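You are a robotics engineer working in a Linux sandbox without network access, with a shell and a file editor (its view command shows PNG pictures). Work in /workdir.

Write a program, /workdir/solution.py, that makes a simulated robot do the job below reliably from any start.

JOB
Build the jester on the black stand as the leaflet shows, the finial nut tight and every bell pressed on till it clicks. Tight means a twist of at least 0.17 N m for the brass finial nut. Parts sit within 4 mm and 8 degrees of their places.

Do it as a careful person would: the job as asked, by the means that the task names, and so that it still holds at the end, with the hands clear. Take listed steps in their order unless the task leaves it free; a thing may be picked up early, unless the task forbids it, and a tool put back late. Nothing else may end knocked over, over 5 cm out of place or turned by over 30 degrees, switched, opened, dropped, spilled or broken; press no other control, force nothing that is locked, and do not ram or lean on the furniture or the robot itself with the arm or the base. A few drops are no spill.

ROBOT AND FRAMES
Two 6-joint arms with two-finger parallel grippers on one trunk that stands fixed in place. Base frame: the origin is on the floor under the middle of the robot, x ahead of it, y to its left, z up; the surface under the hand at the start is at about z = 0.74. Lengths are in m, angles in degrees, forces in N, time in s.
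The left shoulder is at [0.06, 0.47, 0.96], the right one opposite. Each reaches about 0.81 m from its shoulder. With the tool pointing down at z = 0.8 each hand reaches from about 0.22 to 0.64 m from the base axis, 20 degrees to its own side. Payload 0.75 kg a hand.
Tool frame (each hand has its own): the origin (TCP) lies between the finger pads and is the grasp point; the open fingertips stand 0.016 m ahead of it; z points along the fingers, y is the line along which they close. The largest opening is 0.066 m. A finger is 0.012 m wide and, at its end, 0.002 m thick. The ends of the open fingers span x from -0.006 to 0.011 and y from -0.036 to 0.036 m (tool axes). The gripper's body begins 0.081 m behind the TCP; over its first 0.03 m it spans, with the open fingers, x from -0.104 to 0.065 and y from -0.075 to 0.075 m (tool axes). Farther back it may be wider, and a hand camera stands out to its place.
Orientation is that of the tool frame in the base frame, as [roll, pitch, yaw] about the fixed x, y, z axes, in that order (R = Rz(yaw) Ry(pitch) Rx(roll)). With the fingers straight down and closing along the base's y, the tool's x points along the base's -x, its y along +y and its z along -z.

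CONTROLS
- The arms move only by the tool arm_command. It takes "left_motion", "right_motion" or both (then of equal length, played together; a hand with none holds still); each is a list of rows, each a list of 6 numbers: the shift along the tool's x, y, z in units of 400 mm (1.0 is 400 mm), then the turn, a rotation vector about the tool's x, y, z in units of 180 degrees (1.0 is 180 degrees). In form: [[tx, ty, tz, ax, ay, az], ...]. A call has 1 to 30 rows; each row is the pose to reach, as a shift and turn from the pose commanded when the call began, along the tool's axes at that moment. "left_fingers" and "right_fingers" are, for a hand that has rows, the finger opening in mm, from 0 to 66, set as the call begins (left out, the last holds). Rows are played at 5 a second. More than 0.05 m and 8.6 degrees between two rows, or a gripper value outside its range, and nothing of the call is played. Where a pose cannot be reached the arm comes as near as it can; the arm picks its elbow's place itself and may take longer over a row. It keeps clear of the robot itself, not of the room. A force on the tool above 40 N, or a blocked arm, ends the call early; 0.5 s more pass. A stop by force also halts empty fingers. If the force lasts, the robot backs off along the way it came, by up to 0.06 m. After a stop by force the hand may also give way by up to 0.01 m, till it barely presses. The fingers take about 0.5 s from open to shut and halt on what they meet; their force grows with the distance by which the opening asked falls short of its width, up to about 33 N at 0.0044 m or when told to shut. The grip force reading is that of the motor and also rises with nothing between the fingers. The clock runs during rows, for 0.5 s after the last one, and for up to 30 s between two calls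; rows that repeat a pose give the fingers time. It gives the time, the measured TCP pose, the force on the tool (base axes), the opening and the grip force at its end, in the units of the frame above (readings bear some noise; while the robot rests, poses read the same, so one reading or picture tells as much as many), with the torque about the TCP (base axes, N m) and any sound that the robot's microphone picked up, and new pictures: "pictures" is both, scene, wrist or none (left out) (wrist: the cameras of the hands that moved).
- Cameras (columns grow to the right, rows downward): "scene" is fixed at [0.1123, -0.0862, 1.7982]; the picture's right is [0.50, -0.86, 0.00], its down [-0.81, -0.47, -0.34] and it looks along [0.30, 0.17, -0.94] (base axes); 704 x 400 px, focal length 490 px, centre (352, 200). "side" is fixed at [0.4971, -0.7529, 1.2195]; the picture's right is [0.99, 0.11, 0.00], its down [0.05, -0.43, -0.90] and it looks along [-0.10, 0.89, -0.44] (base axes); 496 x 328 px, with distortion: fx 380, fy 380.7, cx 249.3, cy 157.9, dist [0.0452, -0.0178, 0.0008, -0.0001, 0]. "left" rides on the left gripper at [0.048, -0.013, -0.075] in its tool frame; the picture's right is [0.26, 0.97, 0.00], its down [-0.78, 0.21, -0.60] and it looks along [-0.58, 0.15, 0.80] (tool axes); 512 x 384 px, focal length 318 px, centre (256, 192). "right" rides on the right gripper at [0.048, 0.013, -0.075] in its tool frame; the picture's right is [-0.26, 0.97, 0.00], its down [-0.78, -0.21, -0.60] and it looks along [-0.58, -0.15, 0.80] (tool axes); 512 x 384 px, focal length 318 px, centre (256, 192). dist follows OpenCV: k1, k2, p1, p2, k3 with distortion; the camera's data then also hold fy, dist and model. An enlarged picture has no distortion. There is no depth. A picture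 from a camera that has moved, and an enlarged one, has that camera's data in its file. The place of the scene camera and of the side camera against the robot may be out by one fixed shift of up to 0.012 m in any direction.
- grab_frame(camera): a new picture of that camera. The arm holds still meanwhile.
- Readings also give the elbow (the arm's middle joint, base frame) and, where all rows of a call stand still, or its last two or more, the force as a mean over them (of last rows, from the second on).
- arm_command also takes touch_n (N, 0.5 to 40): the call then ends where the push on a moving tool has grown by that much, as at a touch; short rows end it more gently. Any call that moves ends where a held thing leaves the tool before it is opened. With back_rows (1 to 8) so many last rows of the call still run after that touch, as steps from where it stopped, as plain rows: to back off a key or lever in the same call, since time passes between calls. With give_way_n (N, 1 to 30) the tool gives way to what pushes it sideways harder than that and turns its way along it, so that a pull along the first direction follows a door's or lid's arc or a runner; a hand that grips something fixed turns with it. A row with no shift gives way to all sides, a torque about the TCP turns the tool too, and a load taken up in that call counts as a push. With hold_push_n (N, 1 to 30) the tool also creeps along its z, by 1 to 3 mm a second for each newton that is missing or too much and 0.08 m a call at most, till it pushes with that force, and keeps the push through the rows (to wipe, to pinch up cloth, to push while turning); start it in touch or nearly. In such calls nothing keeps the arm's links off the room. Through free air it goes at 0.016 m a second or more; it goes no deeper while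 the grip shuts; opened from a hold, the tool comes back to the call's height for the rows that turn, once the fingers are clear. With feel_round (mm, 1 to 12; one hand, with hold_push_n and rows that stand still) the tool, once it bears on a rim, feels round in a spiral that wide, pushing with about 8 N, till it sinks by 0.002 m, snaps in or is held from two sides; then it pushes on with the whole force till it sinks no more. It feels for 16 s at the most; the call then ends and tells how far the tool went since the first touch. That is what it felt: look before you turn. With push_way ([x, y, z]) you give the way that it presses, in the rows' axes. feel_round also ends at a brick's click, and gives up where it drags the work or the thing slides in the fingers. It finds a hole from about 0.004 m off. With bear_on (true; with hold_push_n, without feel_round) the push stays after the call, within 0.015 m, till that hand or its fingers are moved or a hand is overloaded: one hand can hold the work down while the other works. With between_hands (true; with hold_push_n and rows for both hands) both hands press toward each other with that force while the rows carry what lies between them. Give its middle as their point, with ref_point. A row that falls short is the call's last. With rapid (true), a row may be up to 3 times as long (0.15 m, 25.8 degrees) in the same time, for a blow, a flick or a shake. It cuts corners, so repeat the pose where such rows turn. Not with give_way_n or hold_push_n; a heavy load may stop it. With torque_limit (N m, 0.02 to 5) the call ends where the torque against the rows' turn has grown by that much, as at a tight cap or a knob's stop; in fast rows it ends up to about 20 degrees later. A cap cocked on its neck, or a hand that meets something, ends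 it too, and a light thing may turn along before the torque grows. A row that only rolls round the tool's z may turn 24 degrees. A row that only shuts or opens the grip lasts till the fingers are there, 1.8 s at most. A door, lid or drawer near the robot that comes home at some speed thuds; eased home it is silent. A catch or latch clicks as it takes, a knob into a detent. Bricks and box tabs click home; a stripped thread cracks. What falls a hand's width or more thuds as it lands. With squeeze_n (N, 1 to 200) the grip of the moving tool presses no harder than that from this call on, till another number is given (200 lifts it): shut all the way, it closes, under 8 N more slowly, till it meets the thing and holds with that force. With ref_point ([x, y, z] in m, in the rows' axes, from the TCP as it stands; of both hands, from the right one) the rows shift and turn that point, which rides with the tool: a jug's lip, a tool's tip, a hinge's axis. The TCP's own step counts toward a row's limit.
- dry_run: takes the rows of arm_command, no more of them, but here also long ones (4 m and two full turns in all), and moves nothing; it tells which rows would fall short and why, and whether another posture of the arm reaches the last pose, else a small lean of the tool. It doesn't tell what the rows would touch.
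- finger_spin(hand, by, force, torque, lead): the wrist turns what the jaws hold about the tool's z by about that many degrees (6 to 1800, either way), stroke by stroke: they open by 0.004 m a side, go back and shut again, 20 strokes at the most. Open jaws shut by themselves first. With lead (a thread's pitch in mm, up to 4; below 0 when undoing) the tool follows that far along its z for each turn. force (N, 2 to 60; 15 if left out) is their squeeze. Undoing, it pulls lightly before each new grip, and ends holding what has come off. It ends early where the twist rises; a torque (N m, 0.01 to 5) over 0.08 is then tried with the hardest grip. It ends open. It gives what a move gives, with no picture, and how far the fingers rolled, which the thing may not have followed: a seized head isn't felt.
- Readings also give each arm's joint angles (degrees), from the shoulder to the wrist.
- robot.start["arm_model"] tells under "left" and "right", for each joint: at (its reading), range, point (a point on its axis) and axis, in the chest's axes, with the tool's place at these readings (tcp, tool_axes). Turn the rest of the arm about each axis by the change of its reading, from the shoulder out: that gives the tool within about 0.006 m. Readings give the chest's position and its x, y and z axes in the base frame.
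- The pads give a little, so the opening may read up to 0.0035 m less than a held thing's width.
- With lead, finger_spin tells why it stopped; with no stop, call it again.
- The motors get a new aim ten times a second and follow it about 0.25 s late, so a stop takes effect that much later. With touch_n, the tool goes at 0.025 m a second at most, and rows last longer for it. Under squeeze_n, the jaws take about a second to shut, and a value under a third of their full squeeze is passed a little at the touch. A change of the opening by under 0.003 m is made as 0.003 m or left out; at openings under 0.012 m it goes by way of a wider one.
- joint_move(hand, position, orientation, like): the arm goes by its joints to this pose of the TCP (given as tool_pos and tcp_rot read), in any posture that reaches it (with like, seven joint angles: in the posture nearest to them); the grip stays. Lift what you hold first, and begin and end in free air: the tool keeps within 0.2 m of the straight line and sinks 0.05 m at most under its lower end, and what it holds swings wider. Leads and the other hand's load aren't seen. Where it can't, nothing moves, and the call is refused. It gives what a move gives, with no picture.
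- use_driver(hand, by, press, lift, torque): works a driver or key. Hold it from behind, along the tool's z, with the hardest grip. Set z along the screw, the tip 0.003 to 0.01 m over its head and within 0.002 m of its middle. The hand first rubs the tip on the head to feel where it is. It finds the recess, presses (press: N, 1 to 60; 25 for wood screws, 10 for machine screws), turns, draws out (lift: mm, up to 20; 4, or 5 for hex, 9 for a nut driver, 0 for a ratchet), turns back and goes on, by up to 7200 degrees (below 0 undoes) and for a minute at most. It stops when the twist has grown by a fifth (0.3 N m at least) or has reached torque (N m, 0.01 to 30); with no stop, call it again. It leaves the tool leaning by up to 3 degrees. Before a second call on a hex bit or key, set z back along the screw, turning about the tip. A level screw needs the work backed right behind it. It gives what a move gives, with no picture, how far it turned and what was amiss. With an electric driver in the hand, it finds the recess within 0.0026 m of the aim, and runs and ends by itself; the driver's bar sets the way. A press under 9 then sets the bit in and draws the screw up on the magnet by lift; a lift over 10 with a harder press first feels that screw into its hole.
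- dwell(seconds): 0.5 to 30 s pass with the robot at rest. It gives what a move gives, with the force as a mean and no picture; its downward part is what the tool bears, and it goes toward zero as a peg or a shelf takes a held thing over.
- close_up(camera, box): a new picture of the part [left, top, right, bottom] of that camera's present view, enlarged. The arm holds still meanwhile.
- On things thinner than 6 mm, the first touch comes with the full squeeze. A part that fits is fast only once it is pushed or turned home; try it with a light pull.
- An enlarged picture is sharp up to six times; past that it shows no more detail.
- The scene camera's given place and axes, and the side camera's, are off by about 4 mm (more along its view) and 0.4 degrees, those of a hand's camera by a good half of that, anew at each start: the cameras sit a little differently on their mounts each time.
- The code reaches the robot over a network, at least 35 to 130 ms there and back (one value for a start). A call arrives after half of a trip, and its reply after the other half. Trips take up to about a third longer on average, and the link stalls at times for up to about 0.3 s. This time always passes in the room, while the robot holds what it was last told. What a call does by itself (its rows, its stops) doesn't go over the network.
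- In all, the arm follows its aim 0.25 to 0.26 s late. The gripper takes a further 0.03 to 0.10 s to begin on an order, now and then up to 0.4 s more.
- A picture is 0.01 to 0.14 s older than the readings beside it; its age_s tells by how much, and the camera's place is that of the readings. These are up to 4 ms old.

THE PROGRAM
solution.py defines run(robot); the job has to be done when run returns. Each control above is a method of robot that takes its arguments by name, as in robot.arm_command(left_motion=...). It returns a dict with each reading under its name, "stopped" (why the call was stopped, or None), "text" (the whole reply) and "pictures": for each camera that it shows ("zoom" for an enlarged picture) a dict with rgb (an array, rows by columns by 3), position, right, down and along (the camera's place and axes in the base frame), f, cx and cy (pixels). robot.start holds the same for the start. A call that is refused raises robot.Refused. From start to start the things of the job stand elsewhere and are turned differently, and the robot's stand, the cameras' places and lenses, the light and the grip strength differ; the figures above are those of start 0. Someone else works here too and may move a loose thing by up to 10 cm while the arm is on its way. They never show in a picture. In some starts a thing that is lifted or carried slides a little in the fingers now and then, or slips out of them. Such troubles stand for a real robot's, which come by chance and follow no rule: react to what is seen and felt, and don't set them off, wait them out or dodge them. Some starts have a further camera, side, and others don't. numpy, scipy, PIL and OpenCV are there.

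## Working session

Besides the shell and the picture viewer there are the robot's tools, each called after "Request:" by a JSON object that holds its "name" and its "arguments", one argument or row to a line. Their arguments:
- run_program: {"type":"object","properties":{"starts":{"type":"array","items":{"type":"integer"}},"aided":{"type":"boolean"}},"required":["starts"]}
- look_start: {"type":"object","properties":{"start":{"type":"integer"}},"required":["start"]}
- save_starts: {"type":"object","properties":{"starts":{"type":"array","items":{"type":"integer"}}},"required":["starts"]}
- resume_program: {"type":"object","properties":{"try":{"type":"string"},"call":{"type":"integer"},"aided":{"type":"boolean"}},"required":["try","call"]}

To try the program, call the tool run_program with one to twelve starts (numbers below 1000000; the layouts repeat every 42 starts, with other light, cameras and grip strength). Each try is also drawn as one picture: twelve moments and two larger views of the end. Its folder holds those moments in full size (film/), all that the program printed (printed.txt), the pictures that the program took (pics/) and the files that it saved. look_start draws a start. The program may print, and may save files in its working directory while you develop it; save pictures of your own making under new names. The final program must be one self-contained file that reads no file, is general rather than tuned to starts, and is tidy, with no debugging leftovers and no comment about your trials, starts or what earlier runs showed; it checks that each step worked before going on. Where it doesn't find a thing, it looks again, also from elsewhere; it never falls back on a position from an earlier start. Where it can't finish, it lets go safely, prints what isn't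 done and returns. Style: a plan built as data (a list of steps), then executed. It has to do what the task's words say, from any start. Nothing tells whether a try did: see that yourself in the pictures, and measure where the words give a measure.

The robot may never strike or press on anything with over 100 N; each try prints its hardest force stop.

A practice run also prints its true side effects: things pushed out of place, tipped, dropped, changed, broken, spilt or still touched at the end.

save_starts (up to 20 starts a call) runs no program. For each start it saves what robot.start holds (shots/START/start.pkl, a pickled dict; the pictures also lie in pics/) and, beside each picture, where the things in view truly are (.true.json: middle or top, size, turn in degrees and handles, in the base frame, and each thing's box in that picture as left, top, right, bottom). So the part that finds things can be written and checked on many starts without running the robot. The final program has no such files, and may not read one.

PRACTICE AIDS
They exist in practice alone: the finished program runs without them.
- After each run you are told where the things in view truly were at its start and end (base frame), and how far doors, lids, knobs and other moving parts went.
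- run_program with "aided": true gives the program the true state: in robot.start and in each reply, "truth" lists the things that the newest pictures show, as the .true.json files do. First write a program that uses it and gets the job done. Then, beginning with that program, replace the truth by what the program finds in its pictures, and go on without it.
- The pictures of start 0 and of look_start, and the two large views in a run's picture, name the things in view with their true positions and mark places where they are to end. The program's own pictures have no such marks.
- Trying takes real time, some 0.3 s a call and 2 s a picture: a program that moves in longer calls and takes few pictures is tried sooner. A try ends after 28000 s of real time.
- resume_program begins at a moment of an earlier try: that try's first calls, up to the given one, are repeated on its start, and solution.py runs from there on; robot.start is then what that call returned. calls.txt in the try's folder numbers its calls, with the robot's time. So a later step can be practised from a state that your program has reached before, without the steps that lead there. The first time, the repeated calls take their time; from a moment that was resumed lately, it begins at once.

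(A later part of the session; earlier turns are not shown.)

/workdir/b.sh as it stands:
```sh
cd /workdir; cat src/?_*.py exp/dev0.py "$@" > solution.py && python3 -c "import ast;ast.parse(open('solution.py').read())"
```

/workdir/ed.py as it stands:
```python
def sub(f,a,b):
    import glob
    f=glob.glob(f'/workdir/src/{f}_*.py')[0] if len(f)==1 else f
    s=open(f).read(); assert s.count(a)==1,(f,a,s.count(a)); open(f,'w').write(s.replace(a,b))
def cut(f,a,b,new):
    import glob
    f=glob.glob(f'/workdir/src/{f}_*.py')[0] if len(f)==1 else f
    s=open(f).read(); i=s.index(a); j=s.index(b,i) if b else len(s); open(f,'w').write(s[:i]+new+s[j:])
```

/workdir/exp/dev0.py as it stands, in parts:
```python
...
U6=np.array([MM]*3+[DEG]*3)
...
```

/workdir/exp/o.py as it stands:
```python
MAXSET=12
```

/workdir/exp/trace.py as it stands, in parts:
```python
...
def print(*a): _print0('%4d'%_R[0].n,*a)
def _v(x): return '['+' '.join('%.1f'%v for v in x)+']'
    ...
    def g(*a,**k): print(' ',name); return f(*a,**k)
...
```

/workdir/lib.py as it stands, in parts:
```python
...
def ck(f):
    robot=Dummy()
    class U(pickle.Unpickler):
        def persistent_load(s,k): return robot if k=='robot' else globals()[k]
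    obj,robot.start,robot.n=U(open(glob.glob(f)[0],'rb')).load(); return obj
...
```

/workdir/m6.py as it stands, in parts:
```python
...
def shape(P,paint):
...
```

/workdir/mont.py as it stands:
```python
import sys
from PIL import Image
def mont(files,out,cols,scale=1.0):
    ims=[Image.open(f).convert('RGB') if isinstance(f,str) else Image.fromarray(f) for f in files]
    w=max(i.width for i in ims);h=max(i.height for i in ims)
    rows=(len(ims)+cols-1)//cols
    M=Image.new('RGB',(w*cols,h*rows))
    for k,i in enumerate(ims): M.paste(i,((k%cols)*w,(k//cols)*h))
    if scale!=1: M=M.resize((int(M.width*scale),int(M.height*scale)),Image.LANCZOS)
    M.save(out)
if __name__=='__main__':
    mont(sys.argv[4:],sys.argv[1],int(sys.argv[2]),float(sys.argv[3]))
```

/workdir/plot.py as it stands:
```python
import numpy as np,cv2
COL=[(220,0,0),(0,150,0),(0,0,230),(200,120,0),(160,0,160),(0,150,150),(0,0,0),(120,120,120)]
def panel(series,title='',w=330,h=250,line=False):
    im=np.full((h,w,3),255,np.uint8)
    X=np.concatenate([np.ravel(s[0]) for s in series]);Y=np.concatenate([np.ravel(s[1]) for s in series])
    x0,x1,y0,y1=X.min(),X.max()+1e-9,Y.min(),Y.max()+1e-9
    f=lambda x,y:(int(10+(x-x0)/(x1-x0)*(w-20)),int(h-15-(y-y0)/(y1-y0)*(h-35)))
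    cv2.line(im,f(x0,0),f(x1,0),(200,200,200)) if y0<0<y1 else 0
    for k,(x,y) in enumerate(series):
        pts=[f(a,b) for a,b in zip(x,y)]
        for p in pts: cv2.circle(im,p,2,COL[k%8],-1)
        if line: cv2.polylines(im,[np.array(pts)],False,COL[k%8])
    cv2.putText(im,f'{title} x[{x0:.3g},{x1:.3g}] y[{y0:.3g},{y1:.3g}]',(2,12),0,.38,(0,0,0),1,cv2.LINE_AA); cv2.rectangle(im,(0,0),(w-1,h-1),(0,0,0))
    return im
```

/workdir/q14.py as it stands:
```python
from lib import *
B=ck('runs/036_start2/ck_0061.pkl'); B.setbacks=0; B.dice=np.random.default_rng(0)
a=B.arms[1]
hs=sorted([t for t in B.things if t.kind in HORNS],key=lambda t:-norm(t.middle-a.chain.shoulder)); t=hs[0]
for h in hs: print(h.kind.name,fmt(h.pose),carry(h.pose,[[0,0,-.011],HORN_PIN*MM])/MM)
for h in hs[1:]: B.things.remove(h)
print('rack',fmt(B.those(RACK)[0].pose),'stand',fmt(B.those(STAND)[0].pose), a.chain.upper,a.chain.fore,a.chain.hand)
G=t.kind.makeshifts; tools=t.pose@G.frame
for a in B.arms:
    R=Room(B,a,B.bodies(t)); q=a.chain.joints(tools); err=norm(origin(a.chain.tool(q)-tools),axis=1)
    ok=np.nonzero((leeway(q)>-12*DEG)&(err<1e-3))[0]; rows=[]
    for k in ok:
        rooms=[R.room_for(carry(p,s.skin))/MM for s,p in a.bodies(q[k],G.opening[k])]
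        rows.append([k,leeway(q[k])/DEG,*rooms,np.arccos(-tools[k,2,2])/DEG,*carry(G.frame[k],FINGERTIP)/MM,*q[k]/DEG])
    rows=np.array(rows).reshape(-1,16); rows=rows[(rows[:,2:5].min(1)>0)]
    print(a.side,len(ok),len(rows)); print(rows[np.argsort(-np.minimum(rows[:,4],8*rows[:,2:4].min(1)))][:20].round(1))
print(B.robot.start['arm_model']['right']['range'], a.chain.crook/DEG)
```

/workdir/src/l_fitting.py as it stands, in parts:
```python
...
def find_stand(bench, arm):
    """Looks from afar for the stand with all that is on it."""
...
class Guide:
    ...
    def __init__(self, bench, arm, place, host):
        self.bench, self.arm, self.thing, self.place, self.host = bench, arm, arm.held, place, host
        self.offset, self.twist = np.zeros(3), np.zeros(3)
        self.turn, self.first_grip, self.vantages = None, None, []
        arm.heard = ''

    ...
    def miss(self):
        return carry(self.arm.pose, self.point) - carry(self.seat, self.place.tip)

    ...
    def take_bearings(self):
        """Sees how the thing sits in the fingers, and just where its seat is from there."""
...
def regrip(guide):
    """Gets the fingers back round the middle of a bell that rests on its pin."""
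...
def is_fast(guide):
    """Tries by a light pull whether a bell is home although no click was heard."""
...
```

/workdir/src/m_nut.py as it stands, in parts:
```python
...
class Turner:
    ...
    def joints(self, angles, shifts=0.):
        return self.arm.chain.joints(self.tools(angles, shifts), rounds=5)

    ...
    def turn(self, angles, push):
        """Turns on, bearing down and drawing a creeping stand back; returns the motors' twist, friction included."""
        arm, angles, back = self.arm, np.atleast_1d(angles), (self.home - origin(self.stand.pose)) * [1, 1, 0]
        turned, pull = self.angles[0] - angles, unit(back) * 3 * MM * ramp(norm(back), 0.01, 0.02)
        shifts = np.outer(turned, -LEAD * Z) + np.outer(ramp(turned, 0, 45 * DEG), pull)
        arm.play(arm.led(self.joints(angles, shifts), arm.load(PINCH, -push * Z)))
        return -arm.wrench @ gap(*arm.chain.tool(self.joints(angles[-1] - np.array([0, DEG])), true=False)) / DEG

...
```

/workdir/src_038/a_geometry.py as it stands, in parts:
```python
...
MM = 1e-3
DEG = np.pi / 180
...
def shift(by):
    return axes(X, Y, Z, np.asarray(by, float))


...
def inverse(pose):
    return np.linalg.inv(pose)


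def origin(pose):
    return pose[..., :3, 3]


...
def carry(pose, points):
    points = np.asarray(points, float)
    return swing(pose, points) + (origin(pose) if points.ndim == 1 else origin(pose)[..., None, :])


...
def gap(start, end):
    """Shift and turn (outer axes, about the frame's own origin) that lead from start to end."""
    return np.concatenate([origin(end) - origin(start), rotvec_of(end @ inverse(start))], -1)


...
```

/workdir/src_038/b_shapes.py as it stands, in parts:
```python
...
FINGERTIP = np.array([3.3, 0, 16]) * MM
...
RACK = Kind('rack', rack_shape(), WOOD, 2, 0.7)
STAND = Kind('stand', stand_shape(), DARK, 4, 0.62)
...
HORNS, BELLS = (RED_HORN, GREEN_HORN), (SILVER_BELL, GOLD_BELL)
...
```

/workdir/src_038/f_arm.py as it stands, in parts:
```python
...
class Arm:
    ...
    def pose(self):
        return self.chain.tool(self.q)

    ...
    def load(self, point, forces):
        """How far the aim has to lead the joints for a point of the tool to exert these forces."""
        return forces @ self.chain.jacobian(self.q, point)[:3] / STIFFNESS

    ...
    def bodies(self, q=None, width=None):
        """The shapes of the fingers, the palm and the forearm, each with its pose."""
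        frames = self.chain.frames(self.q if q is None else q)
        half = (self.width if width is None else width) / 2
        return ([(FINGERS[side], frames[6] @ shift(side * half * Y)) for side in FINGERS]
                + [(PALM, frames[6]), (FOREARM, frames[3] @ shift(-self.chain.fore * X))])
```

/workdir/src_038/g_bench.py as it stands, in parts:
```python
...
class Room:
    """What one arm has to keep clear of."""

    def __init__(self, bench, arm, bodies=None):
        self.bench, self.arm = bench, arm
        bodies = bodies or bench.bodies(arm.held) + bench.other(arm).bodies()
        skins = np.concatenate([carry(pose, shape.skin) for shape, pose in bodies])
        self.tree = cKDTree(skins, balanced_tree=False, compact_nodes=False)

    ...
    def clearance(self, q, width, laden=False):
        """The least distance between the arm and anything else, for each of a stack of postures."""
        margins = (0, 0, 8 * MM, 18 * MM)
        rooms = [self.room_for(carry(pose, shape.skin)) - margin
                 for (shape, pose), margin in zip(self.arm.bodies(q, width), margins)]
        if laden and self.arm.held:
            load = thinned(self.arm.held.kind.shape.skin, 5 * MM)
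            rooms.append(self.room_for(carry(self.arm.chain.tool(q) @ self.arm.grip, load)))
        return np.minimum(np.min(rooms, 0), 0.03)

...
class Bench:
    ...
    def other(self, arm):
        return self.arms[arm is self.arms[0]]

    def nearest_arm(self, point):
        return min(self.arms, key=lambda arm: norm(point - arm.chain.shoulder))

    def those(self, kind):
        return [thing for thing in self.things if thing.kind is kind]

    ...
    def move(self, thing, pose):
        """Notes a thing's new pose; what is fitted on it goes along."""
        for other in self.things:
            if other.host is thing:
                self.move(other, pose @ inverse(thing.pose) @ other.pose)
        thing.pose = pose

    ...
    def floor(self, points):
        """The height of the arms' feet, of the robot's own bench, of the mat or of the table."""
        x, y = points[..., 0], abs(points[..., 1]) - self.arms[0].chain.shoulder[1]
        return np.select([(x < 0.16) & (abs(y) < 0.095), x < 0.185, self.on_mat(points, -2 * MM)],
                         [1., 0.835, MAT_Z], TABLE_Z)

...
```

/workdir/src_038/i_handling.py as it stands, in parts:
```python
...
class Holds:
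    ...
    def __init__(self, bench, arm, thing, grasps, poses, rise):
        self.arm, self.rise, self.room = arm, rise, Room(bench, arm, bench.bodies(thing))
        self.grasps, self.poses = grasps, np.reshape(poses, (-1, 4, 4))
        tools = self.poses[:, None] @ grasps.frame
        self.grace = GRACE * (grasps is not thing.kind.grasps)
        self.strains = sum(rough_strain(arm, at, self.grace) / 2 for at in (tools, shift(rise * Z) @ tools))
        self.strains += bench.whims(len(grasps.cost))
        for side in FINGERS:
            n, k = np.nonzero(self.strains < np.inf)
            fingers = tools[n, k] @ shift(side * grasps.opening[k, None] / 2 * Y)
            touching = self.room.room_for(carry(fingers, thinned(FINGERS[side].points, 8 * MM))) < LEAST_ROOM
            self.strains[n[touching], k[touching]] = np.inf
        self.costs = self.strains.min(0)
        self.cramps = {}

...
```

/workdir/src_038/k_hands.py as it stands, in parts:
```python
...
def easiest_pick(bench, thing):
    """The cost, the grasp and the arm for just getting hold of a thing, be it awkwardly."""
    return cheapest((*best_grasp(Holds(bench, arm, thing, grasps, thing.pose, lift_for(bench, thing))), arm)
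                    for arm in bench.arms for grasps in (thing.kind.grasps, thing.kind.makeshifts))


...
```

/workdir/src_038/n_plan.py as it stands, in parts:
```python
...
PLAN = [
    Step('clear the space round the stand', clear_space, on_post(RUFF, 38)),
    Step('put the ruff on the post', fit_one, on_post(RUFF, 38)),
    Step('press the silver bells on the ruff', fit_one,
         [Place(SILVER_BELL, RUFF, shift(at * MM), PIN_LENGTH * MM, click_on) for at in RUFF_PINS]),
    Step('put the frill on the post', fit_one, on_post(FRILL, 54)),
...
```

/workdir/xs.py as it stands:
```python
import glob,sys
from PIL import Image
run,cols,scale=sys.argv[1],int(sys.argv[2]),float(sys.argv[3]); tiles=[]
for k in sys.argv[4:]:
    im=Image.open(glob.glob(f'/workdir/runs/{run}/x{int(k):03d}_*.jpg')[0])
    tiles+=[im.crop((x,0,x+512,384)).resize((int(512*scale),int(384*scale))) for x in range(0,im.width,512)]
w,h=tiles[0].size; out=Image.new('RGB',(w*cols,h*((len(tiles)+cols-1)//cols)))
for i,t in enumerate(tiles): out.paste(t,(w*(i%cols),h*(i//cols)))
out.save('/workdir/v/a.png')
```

```bash
cd /workdir && grep -H "inspect red horn" runs/*_start2/log.txt runs/*_start44/log.txt runs/*_start86/log.txt 2>/dev/null | cut -c1-140 | head -20; ls runs/036_start2/*.pkl | tail -5; python3 - <<'E'
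import json,glob
for f in glob.glob('/workdir/shots/2/pics/*.true.json'):
    for t in json.load(open(f))['things']:
        if 'horn' in t['name'] or 'rack' in t['name']: print({k:v for k,v in t.items() if k!='box'})
    print()
E
```

```text
runs/036_start2/log.txt:1548    inspect red horn 0.60 [670.0 -111.3 756.5] moved 0.4 tilt 90 #229
runs/036_start2/log.txt:1599    inspect red horn 0.53 [690.2 -66.0 748.1] moved 9.6 tilt 92 #231
runs/036_start2/ck_1443.pkl
runs/036_start2/ck_1538.pkl
runs/036_start2/ck_1562s.pkl
runs/036_start2/ck_1565s.pkl
runs/036_start2/ck_1599s.pkl
{'name': 'red horn', 'centre': [0.668, -0.056, 0.754], 'size': [0.053, 0.017, 0.083], 'yaw': 141.0, 'tilt': 110, 'foot_top_z': [0.72, 0.788]}
{'name': 'green horn', 'centre': [0.694, -0.179, 0.751], 'size': [0.053, 0.017, 0.083], 'yaw': 82.0, 'tilt': 88, 'foot_top_z': [0.738, 0.764]}
{'name': 'red horn', 'centre': [0.66, -0.105, 0.756], 'size': [0.053, 0.017, 0.083], 'yaw': 42.0, 'tilt': 90, 'foot_top_z': [0.746, 0.767]}
{'name': 'green horn', 'centre': [0.565, -0.415, 0.747], 'size': [0.053, 0.017, 0.083], 'yaw': -121.0, 'tilt': 90, 'foot_top_z': [0.737, 0.758]}

{'name': 'red horn', 'centre': [0.668, -0.056, 0.754], 'size': [0.053, 0.017, 0.083], 'yaw': 141.0, 'tilt': 110, 'foot_top_z': [0.72, 0.788]}
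{'name': 'green horn', 'centre': [0.694, -0.179, 0.751], 'size': [0.053, 0.017, 0.083], 'yaw': 82.0, 'tilt': 88, 'foot_top_z': [0.738, 0.764]}
{'name': 'red horn', 'centre': [0.66, -0.105, 0.756], 'size': [0.053, 0.017, 0.083], 'yaw': 42.0, 'tilt': 90, 'foot_top_z': [0.746, 0.767]}
{'name': 'green horn', 'centre': [0.565, -0.415, 0.747], 'size': [0.053, 0.017, 0.083], 'yaw': -121.0, 'tilt': 90, 'foot_top_z': [0.737, 0.758]}

{'name': 'red horn', 'centre': [0.668, -0.056, 0.754], 'size': [0.053, 0.017, 0.083], 'yaw': 141.0, 'tilt': 110, 'foot_top_z': [0.72, 0.788]}
{'name': 'green horn', 'centre': [0.694, -0.179, 0.751], 'size': [0.053, 0.017, 0.083], 'yaw': 82.0, 'tilt': 88, 'foot_top_z': [0.738, 0.764]}
{'name': 'red horn', 'centre': [0.66, -0.105, 0.756], 'size': [0.053, 0.017, 0.083], 'yaw': 42.0, 'tilt': 90, 'foot_top_z': [0.746, 0.767]}
{'name': 'green horn', 'centre': [0.565, -0.415, 0.747], 'size': [0.053, 0.017, 0.083], 'yaw': -121.0, 'tilt': 90, 'foot_top_z': [0.737, 0.758]}

{'name': 'red horn', 'centre': [0.668, -0.056, 0.754], 'size': [0.053, 0.017, 0.083], 'yaw': 141.0, 'tilt': 110, 'foot_top_z': [0.72, 0.788]}
{'name': 'green horn', 'centre': [0.694, -0.179, 0.751], 'size': [0.053, 0.017, 0.083], 'yaw': 82.0, 'tilt': 88, 'foot_top_z': [0.738, 0.764]}
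{'name': 'red horn', 'centre': [0.66, -0.105, 0.756], 'size': [0.053, 0.017, 0.083], 'yaw': 42.0, 'tilt': 90, 'foot_top_z': [0.746, 0.767]}
{'name': 'green horn', 'centre': [0.565, -0.415, 0.747], 'size': [0.053, 0.017, 0.083], 'yaw': -121.0, 'tilt': 90, 'foot_top_z': [0.737, 0.758]}
```

```bash
cd /workdir && sed -i "s/ck_0061.pkl/ck_1599s.pkl/; s/^hs=sorted(\[t for t in B.things if t.kind in HORNS\]/hs=sorted([t for t in B.things if t.kind in HORNS and not t.host]/; s/>-12\*DEG/>-6*DEG/; s/\[:20\]/[:25]/" q14.py && python3 q14.py; python3 xs.py 036_start2 1 1 231
```

```text
red horn [792.89  -6.45 725.01  16.44 -14.31 -95.27] [[795.75  -9.33 714.79]
 [773.77 -28.16 790.56]]
red horn [700.58 -93.53 749.7   92.37   1.91 163.26] [[ 697.4  -104.05  750.16]
 [ 680.8   -24.78  745.92]]
green horn [ 725.41 -205.16  747.23  -84.68   -3.69   82.76] [[ 736.28 -206.47  746.21]
 [ 670.79 -159.49  755.29]]
rack [ 579.1  -177.82  749.      0.      0.   -179.99] stand [523.72  72.94 749.04   0.     0.    47.61] 0.3058996730956083 0.2999670148533002 0.19972208190382956
left 0 0
[]
right 0 0
[]
[[-175.0, 175.0], [-104.0, 70.0], [0.0, 0.0], [2.0, 178.0], [-175.0, 175.0], [-105.0, 126.0], [-175.0, 175.0]] 11.231590086207852
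```

View /workdir/v/a.png

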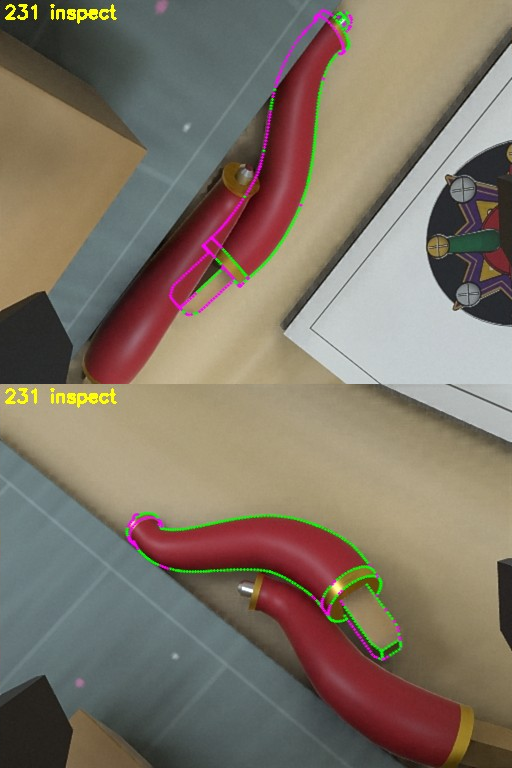

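```bash
cd /workdir && sed -i "s/; t=hs\[0\]/; hs[:2]=hs[1::-1]; t=hs[0]/" q14.py && python3 q14.py
```

```text
red horn [700.58 -93.53 749.7   92.37   1.91 163.26] [[ 697.4  -104.05  750.16]
 [ 680.8   -24.78  745.92]]
red horn [792.89  -6.45 725.01  16.44 -14.31 -95.27] [[795.75  -9.33 714.79]
 [773.77 -28.16 790.56]]
green horn [ 725.41 -205.16  747.23  -84.68   -3.69   82.76] [[ 736.28 -206.47  746.21]
 [ 670.79 -159.49  755.29]]
rack [ 579.1  -177.82  749.      0.      0.   -179.99] stand [523.72  72.94 749.04   0.     0.    47.61] 0.3058996730956083 0.2999670148533002 0.19972208190382956
left 0 0
[]
right 761 62
[[1184.    -5.6    5.8   14.8    9.7  153.7   38.7    0.3    0.6  -11.4   31.4   72.6   31.5   -3.3   37.2  -22.9]
 [1185.    -3.9   15.     2.8    6.7  151.7   38.7    0.3    0.6  -11.4   31.1   70.9   35.6   -3.2   34.7  156.8]
 [1202.    -5.5    8.4   12.9    5.6  149.6   40.9    0.3    0.8  -11.7   27.3   72.5   32.6   19.9   36.8  -38.1]
 [ 721.    -4.8   13.2    1.5    5.   149.4   38.7   -0.7   -1.4  -10.2   31.1   71.8   34.1   -3.1   35.3  156.8]
 [2230.    -3.     6.7   16.3    3.1  150.1   41.     0.3    0.6  -11.4   31.4   70.    37.9   -3.5   31.   -44. ]
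 [2252.    -4.2    5.9   13.8    2.4  127.    50.5    0.3    0.9  -12.1   23.7   71.2   40.5   50.3   32.7  -89.1]
 [2673.    -3.1   17.7    4.6    2.3  145.8   41.4   -0.8   -1.3  -10.2   31.7   70.1   38.7   -8.5   30.1  119. ]
 [1691.    -3.    14.6    3.7    2.1  146.1   41.    -0.8   -1.3  -10.1   30.9   70.    38.8   -3.    30.1  135.1]
 [2211.    -3.8   18.1    1.     2.1  134.8   46.3    0.2    0.2  -11.1   36.2   70.8   39.5  -38.2   32.7  164.5]
 [  92.    -1.3    2.6    9.3    2.1  139.1   45.7   -0.4   -0.7  -10.3   28.6   68.3   43.9   18.2   23.2  -16.7]
 [ 344.    -1.4    1.5   12.8    2.   146.3   43.3    0.5    0.8  -11.6   31.3   68.4   42.1   -4.3   26.    -1. ]
 [ 738.    -1.6    1.9   10.7    2.   126.3   50.7   -0.3   -0.7  -10.2   25.8   68.6   46.2   47.3   23.5  -65.6]
 [3597.     0.3   21.3    0.2    2.3  136.5   46.8    0.6    1.   -11.9   28.5   66.7   48.    18.8   19.4   64.3]
 [3598.    -2.5    2.    21.8    1.8  136.4   46.5    0.4    1.1  -12.2   25.6   69.5   42.    38.1   30.1 -134.7]
 [ 357.     0.2   11.4    2.4    1.8  136.9   45.7    0.5    1.   -11.9   28.5   66.8   47.7   20.1   21.1  161.2]
 [2231.    -2.1   16.5    5.2    1.7  148.2   41.     0.3    0.6  -11.4   30.9   69.1   40.2   -3.    29.5  135.2]
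 [2672.    -3.7    4.2   17.6    1.7  146.3   41.4   -0.8   -1.3  -10.2   32.3   70.7   37.2   -9.1   31.   -60.1]
 [3133.    -2.2   19.3    6.6    1.7  147.9   41.4    0.3    0.6  -11.4   31.7   69.2   40.1   -8.7   29.6  119.2]
 [3605.    -3.    20.7    3.5    1.6  150.8   40.3    0.4    0.8  -11.6   30.    70.    37.7    2.5   31.8   87.4]
 [ 368.    -0.5    5.9    9.5    1.6  131.5   49.5    0.5    1.1  -12.2   26.4   67.5   47.5   41.1   21.9  -31.8]
 [3371.    -4.3   20.     0.8    1.6  133.9   46.5   -0.2   -0.6  -10.4   25.1   71.3   38.7   37.    31.6   46.4]
 [ 332.    -4.     0.9   15.     1.6  145.4   43.1    0.4    0.5  -11.3   34.3   71.    36.8  -23.2   32.6   11.8]
 [3136.    -2.1    4.6   18.3    1.5  131.1   48.9    0.4    0.9  -12.    25.2   69.1   44.    44.9   28.  -113.7]
 [ 722.    -0.2    0.6   12.6    1.5  134.9   47.4   -0.6   -0.9  -10.1   29.5   67.2   47.2   13.4   18.6  -39.4]
 [1690.    -3.9    5.3   14.4    1.5  147.8   41.    -0.8   -1.3  -10.1   31.4   70.9   36.4   -3.5   31.6  -44.1]]
[[-175.0, 175.0], [-104.0, 70.0], [0.0, 0.0], [2.0, 178.0], [-175.0, 175.0], [-105.0, 126.0], [-175.0, 175.0]] 11.231590086207852
```

```bash
cd /workdir && cat > q15.py <<'E'
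from lib import *
B=ck('runs/036_start2/ck_1599s.pkl'); B.setbacks=0; B.dice=np.random.default_rng(0)
a=B.arms[1]
hs=sorted([t for t in B.things if t.kind in HORNS and not t.host],key=lambda t:-norm(t.middle-a.chain.shoulder)); t=hs[1]
for h in hs:
    if h is not t: B.things.remove(h)
R=B.those(RACK)[0]; p=R.pose; p0=t.pose
for d in ([0,0,0],[-20,0,0],[-30,0,0],[-40,0,0],[0,-40,0],[-200,0,0]):
    R.pose=shift(np.array(d)*MM)@p; c,g,arm=easiest_pick(B,t); print(d,'%.1f'%c,end=' ')
    if g: T=t.pose@g.frame; print(carry(g.frame,FINGERTIP)/MM,'lean %.0f'%(np.arccos(-T[2,2])/DEG),a.chain.joints(T)/DEG,end='')
    print()
# general: horns of any heading at growing distance
for r in (.70,.72,.74,.76):
  for d in (0,-40,-300):
    R.pose=shift(np.array([d,0,0])*MM)@p; res=[]
    for az in (27,33,39):
      for yaw in range(0,360,60):
        T=turn(Z,yaw*DEG)@turn(X,90*DEG); m=a.chain.shoulder+r*np.array([np.cos(az*DEG),np.sin(az*DEG),0]); T=shift(m-carry(T,t.kind.shape.middle))@T
        sk=carry(T,t.kind.shape.skin); t.pose=shift(-(sk[:,2]-B.floor(sk)).min()*Z)@T
        res.append(easiest_pick(B,t)[0])
    print(r,d,' '.join('%.0f'%c for c in res),flush=True)
E
timeout 570 python3 q15.py
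```

```text
[0, 0, 0] inf 
[-20, 0, 0] inf 
[-30, 0, 0] inf 
[-40, 0, 0] 13.0 [  0.43   0.87 -12.03] lean 51 [ 25.69  67.85  47.43  48.21  23.18 -66.64]
[0, -40, 0] inf 
[-200, 0, 0] 5.9 [ -0.51  -0.98 -10.15] lean 44 [ 28.76  68.71  42.75  17.12  25.3  -85.95]
0.7 0 3 3 3 4 3 3 12 4 16 6 7 inf 5 4 5 5 3 3
0.7 -40 2 3 2 4 3 3 4 3 3 4 3 3 5 4 4 5 3 3
0.7 -300 2 3 2 2 2 3 4 3 3 4 2 3 5 3 3 4 2 3
0.72 0 6 3 4 8 4 7 8 5 5 6 7 12 6 4 7 7 3 4
0.72 -40 3 2 3 4 3 4 6 4 3 6 3 4 6 4 3 5 3 4
0.72 -300 3 2 3 4 2 4 5 4 3 5 3 4 5 4 3 5 3 4
0.74 0 17 6 7 inf 6 7 10 11 5 21 6 7 inf 7 6 22 6 6
0.74 -40 6 3 4 6 4 6 7 5 4 9 5 6 inf 7 4 9 7 6
0.74 -300 6 3 4 6 4 5 4 5 3 4 4 5 6 5 4 6 4 5
0.76 0 inf inf 10 inf inf inf inf 16 9 inf 10 9 inf 27 5 inf 8 8
0.76 -40 inf 6 5 inf 5 6 inf 9 7 inf 9 8 inf inf 5 inf 10 8
0.76 -300 inf 6 5 inf 5 6 10 6 4 inf 6 6 inf 6 5 8 6 5
```

```bash
cd /workdir && cat > e39c.py <<'E'
from ed import *
sub('g','''    def __init__(self, bench, arm, bodies=None):
        self.bench, self.arm = bench, arm
''','''    def __init__(self, bench, arm, bodies=None, tight=False):
        self.bench, self.arm, self.margins = bench, arm, (0, 0, 0 if tight else 8 * MM, 18 * MM)
''')
sub('g','''        margins = (0, 0, 8 * MM, 18 * MM)
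''','')
sub('g','zip(self.arm.bodies(q, width), margins)','zip(self.arm.bodies(q, width), self.margins)')
sub('i','''        self.arm, self.rise, self.room = arm, rise, Room(bench, arm, bench.bodies(thing))
''','''        last_resort = grasps is thing.kind.makeshifts and bench.setbacks > 1
        self.arm, self.rise, self.room = arm, rise, Room(bench, arm, bench.bodies(thing), last_resort)
''')
E
python3 e39c.py
cat > exp/inj.py <<'E'
_N=int(os.getcwd().split('_start')[-1]); _cnt={}
_INJ=_N in (45,46,47,49,53,54)
_fo2=fit_one
def fit_one(B,place,host):
    k=place.kind.name.split()[-1]+place.kind.name[0]*(place.kind in BELLS); _cnt[k]=_cnt.get(k,0)+1
    if _INJ and (k,_cnt[k]) in (('ruff',1),('bells',2),('nut',1),('horn',3),('bellg',2)):
        S=B.those(STAND)[0]; p=S.pose; d=B.dice.normal(size=2); d=np.r_[d/norm(d)*(.03+.05*B.dice.random()),0]; y=B.dice.uniform(-70,70)*(k!='ruff')
        B.move(S,shift(d)@p@turn(Z,y*DEG)); arm=B.nearest_arm(origin(p)); true=[(sh,p@inverse(S.pose)@po) for sh,po in [t.body for t in B.things if t.host or t is S]]
        _ri=Room.__init__
        def ri(s,b,a,bodies=None,*x): _ri(s,b,a,(bodies or b.bodies(a.held)+b.other(a).bodies())+true,*x)
        Room.__init__=ri; t0=time.process_time()
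        try: find_stand(B,arm)
        except Setback as e: print('INJ setback',e)
        finally: Room.__init__=_ri
        print('INJ stand',k,_v(d/MM),'%.0f'%y,'error',_v(gap(p,S.pose)/U6),'cpu %.0f'%(time.process_time()-t0)); B.move(S,p)
    _fo2(B,place,host)
for _s in PLAN: _s.action=globals()[_s.action.__name__]
_ph=press_home; _pb=press_bell
def press_home(g,attempt):
    k='bell'+g.thing.kind.name[0]; n=_cnt[k]
    if _INJ and n==1 and not attempt: print('INJ loose bell is_fast',is_fast(g)); return False
    if _INJ and n==2 and not attempt:
        g.take_bearings()
        if g.height<3*MM and norm(g.miss[:2])<1.3*MM: print('INJ regrip'); regrip(g)
    return _ph(g,attempt)
def press_bell(g,h):
    _pb(g,h)
    if _INJ and _cnt['bell'+g.thing.kind.name[0]]==4 and g.arm.clicked: g.arm.heard=''; print('INJ deaf')
E
sh b.sh exp/trace.py exp/o.py exp/inj.py; grep -n "_start" exp/trace.py | head -3; cat runs/038_start3/printed.txt | head -3
```

```text
106:    t=robot.start['t']; n=os.getcwd().split('_start')[-1]
107:    dt,f=min((abs(float(open(f).read())-t),f[:-2]) for f in glob.glob(f'/workdir/runs/*_start{n}/ck_*.pkl.t'))
```

```bash
cd /workdir && sed -i "s/^_N=int(os.getcwd().split('_start')\[-1\]);/_N=int((re.findall(r'_start(\\\\d+)',os.getcwd())+[-1])[0]); _print0(os.getcwd(),_N);/" exp/inj.py && head -1 exp/inj.py && sh b.sh exp/trace.py exp/o.py exp/inj.py && mkdir -p /tmp/x_start45 && cd /tmp/x_start45 && python3 -c "
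exec(open('/workdir/solution.py').read().replace('import sys\n_R','import sys,time\n_R')); print(_N,_INJ)"; cat log.txt
```

```text
_N=int((re.findall(r'_start(\d+)',os.getcwd())+[-1])[0]); _print0(os.getcwd(),_N); _cnt={}
/tmp/x_start45 45Traceback (most recent call last):
  File "<string>", line 2, in <module>
    exec(open('/workdir/solution.py').read().replace('import sys\n_R','import sys,time\n_R')); print(_N,_INJ)
                                                                                               ~~~~~^^^^^^^^^
  File "<string>", line 2651, in print
AttributeError: 'NoneType' object has no attribute 'n'
```

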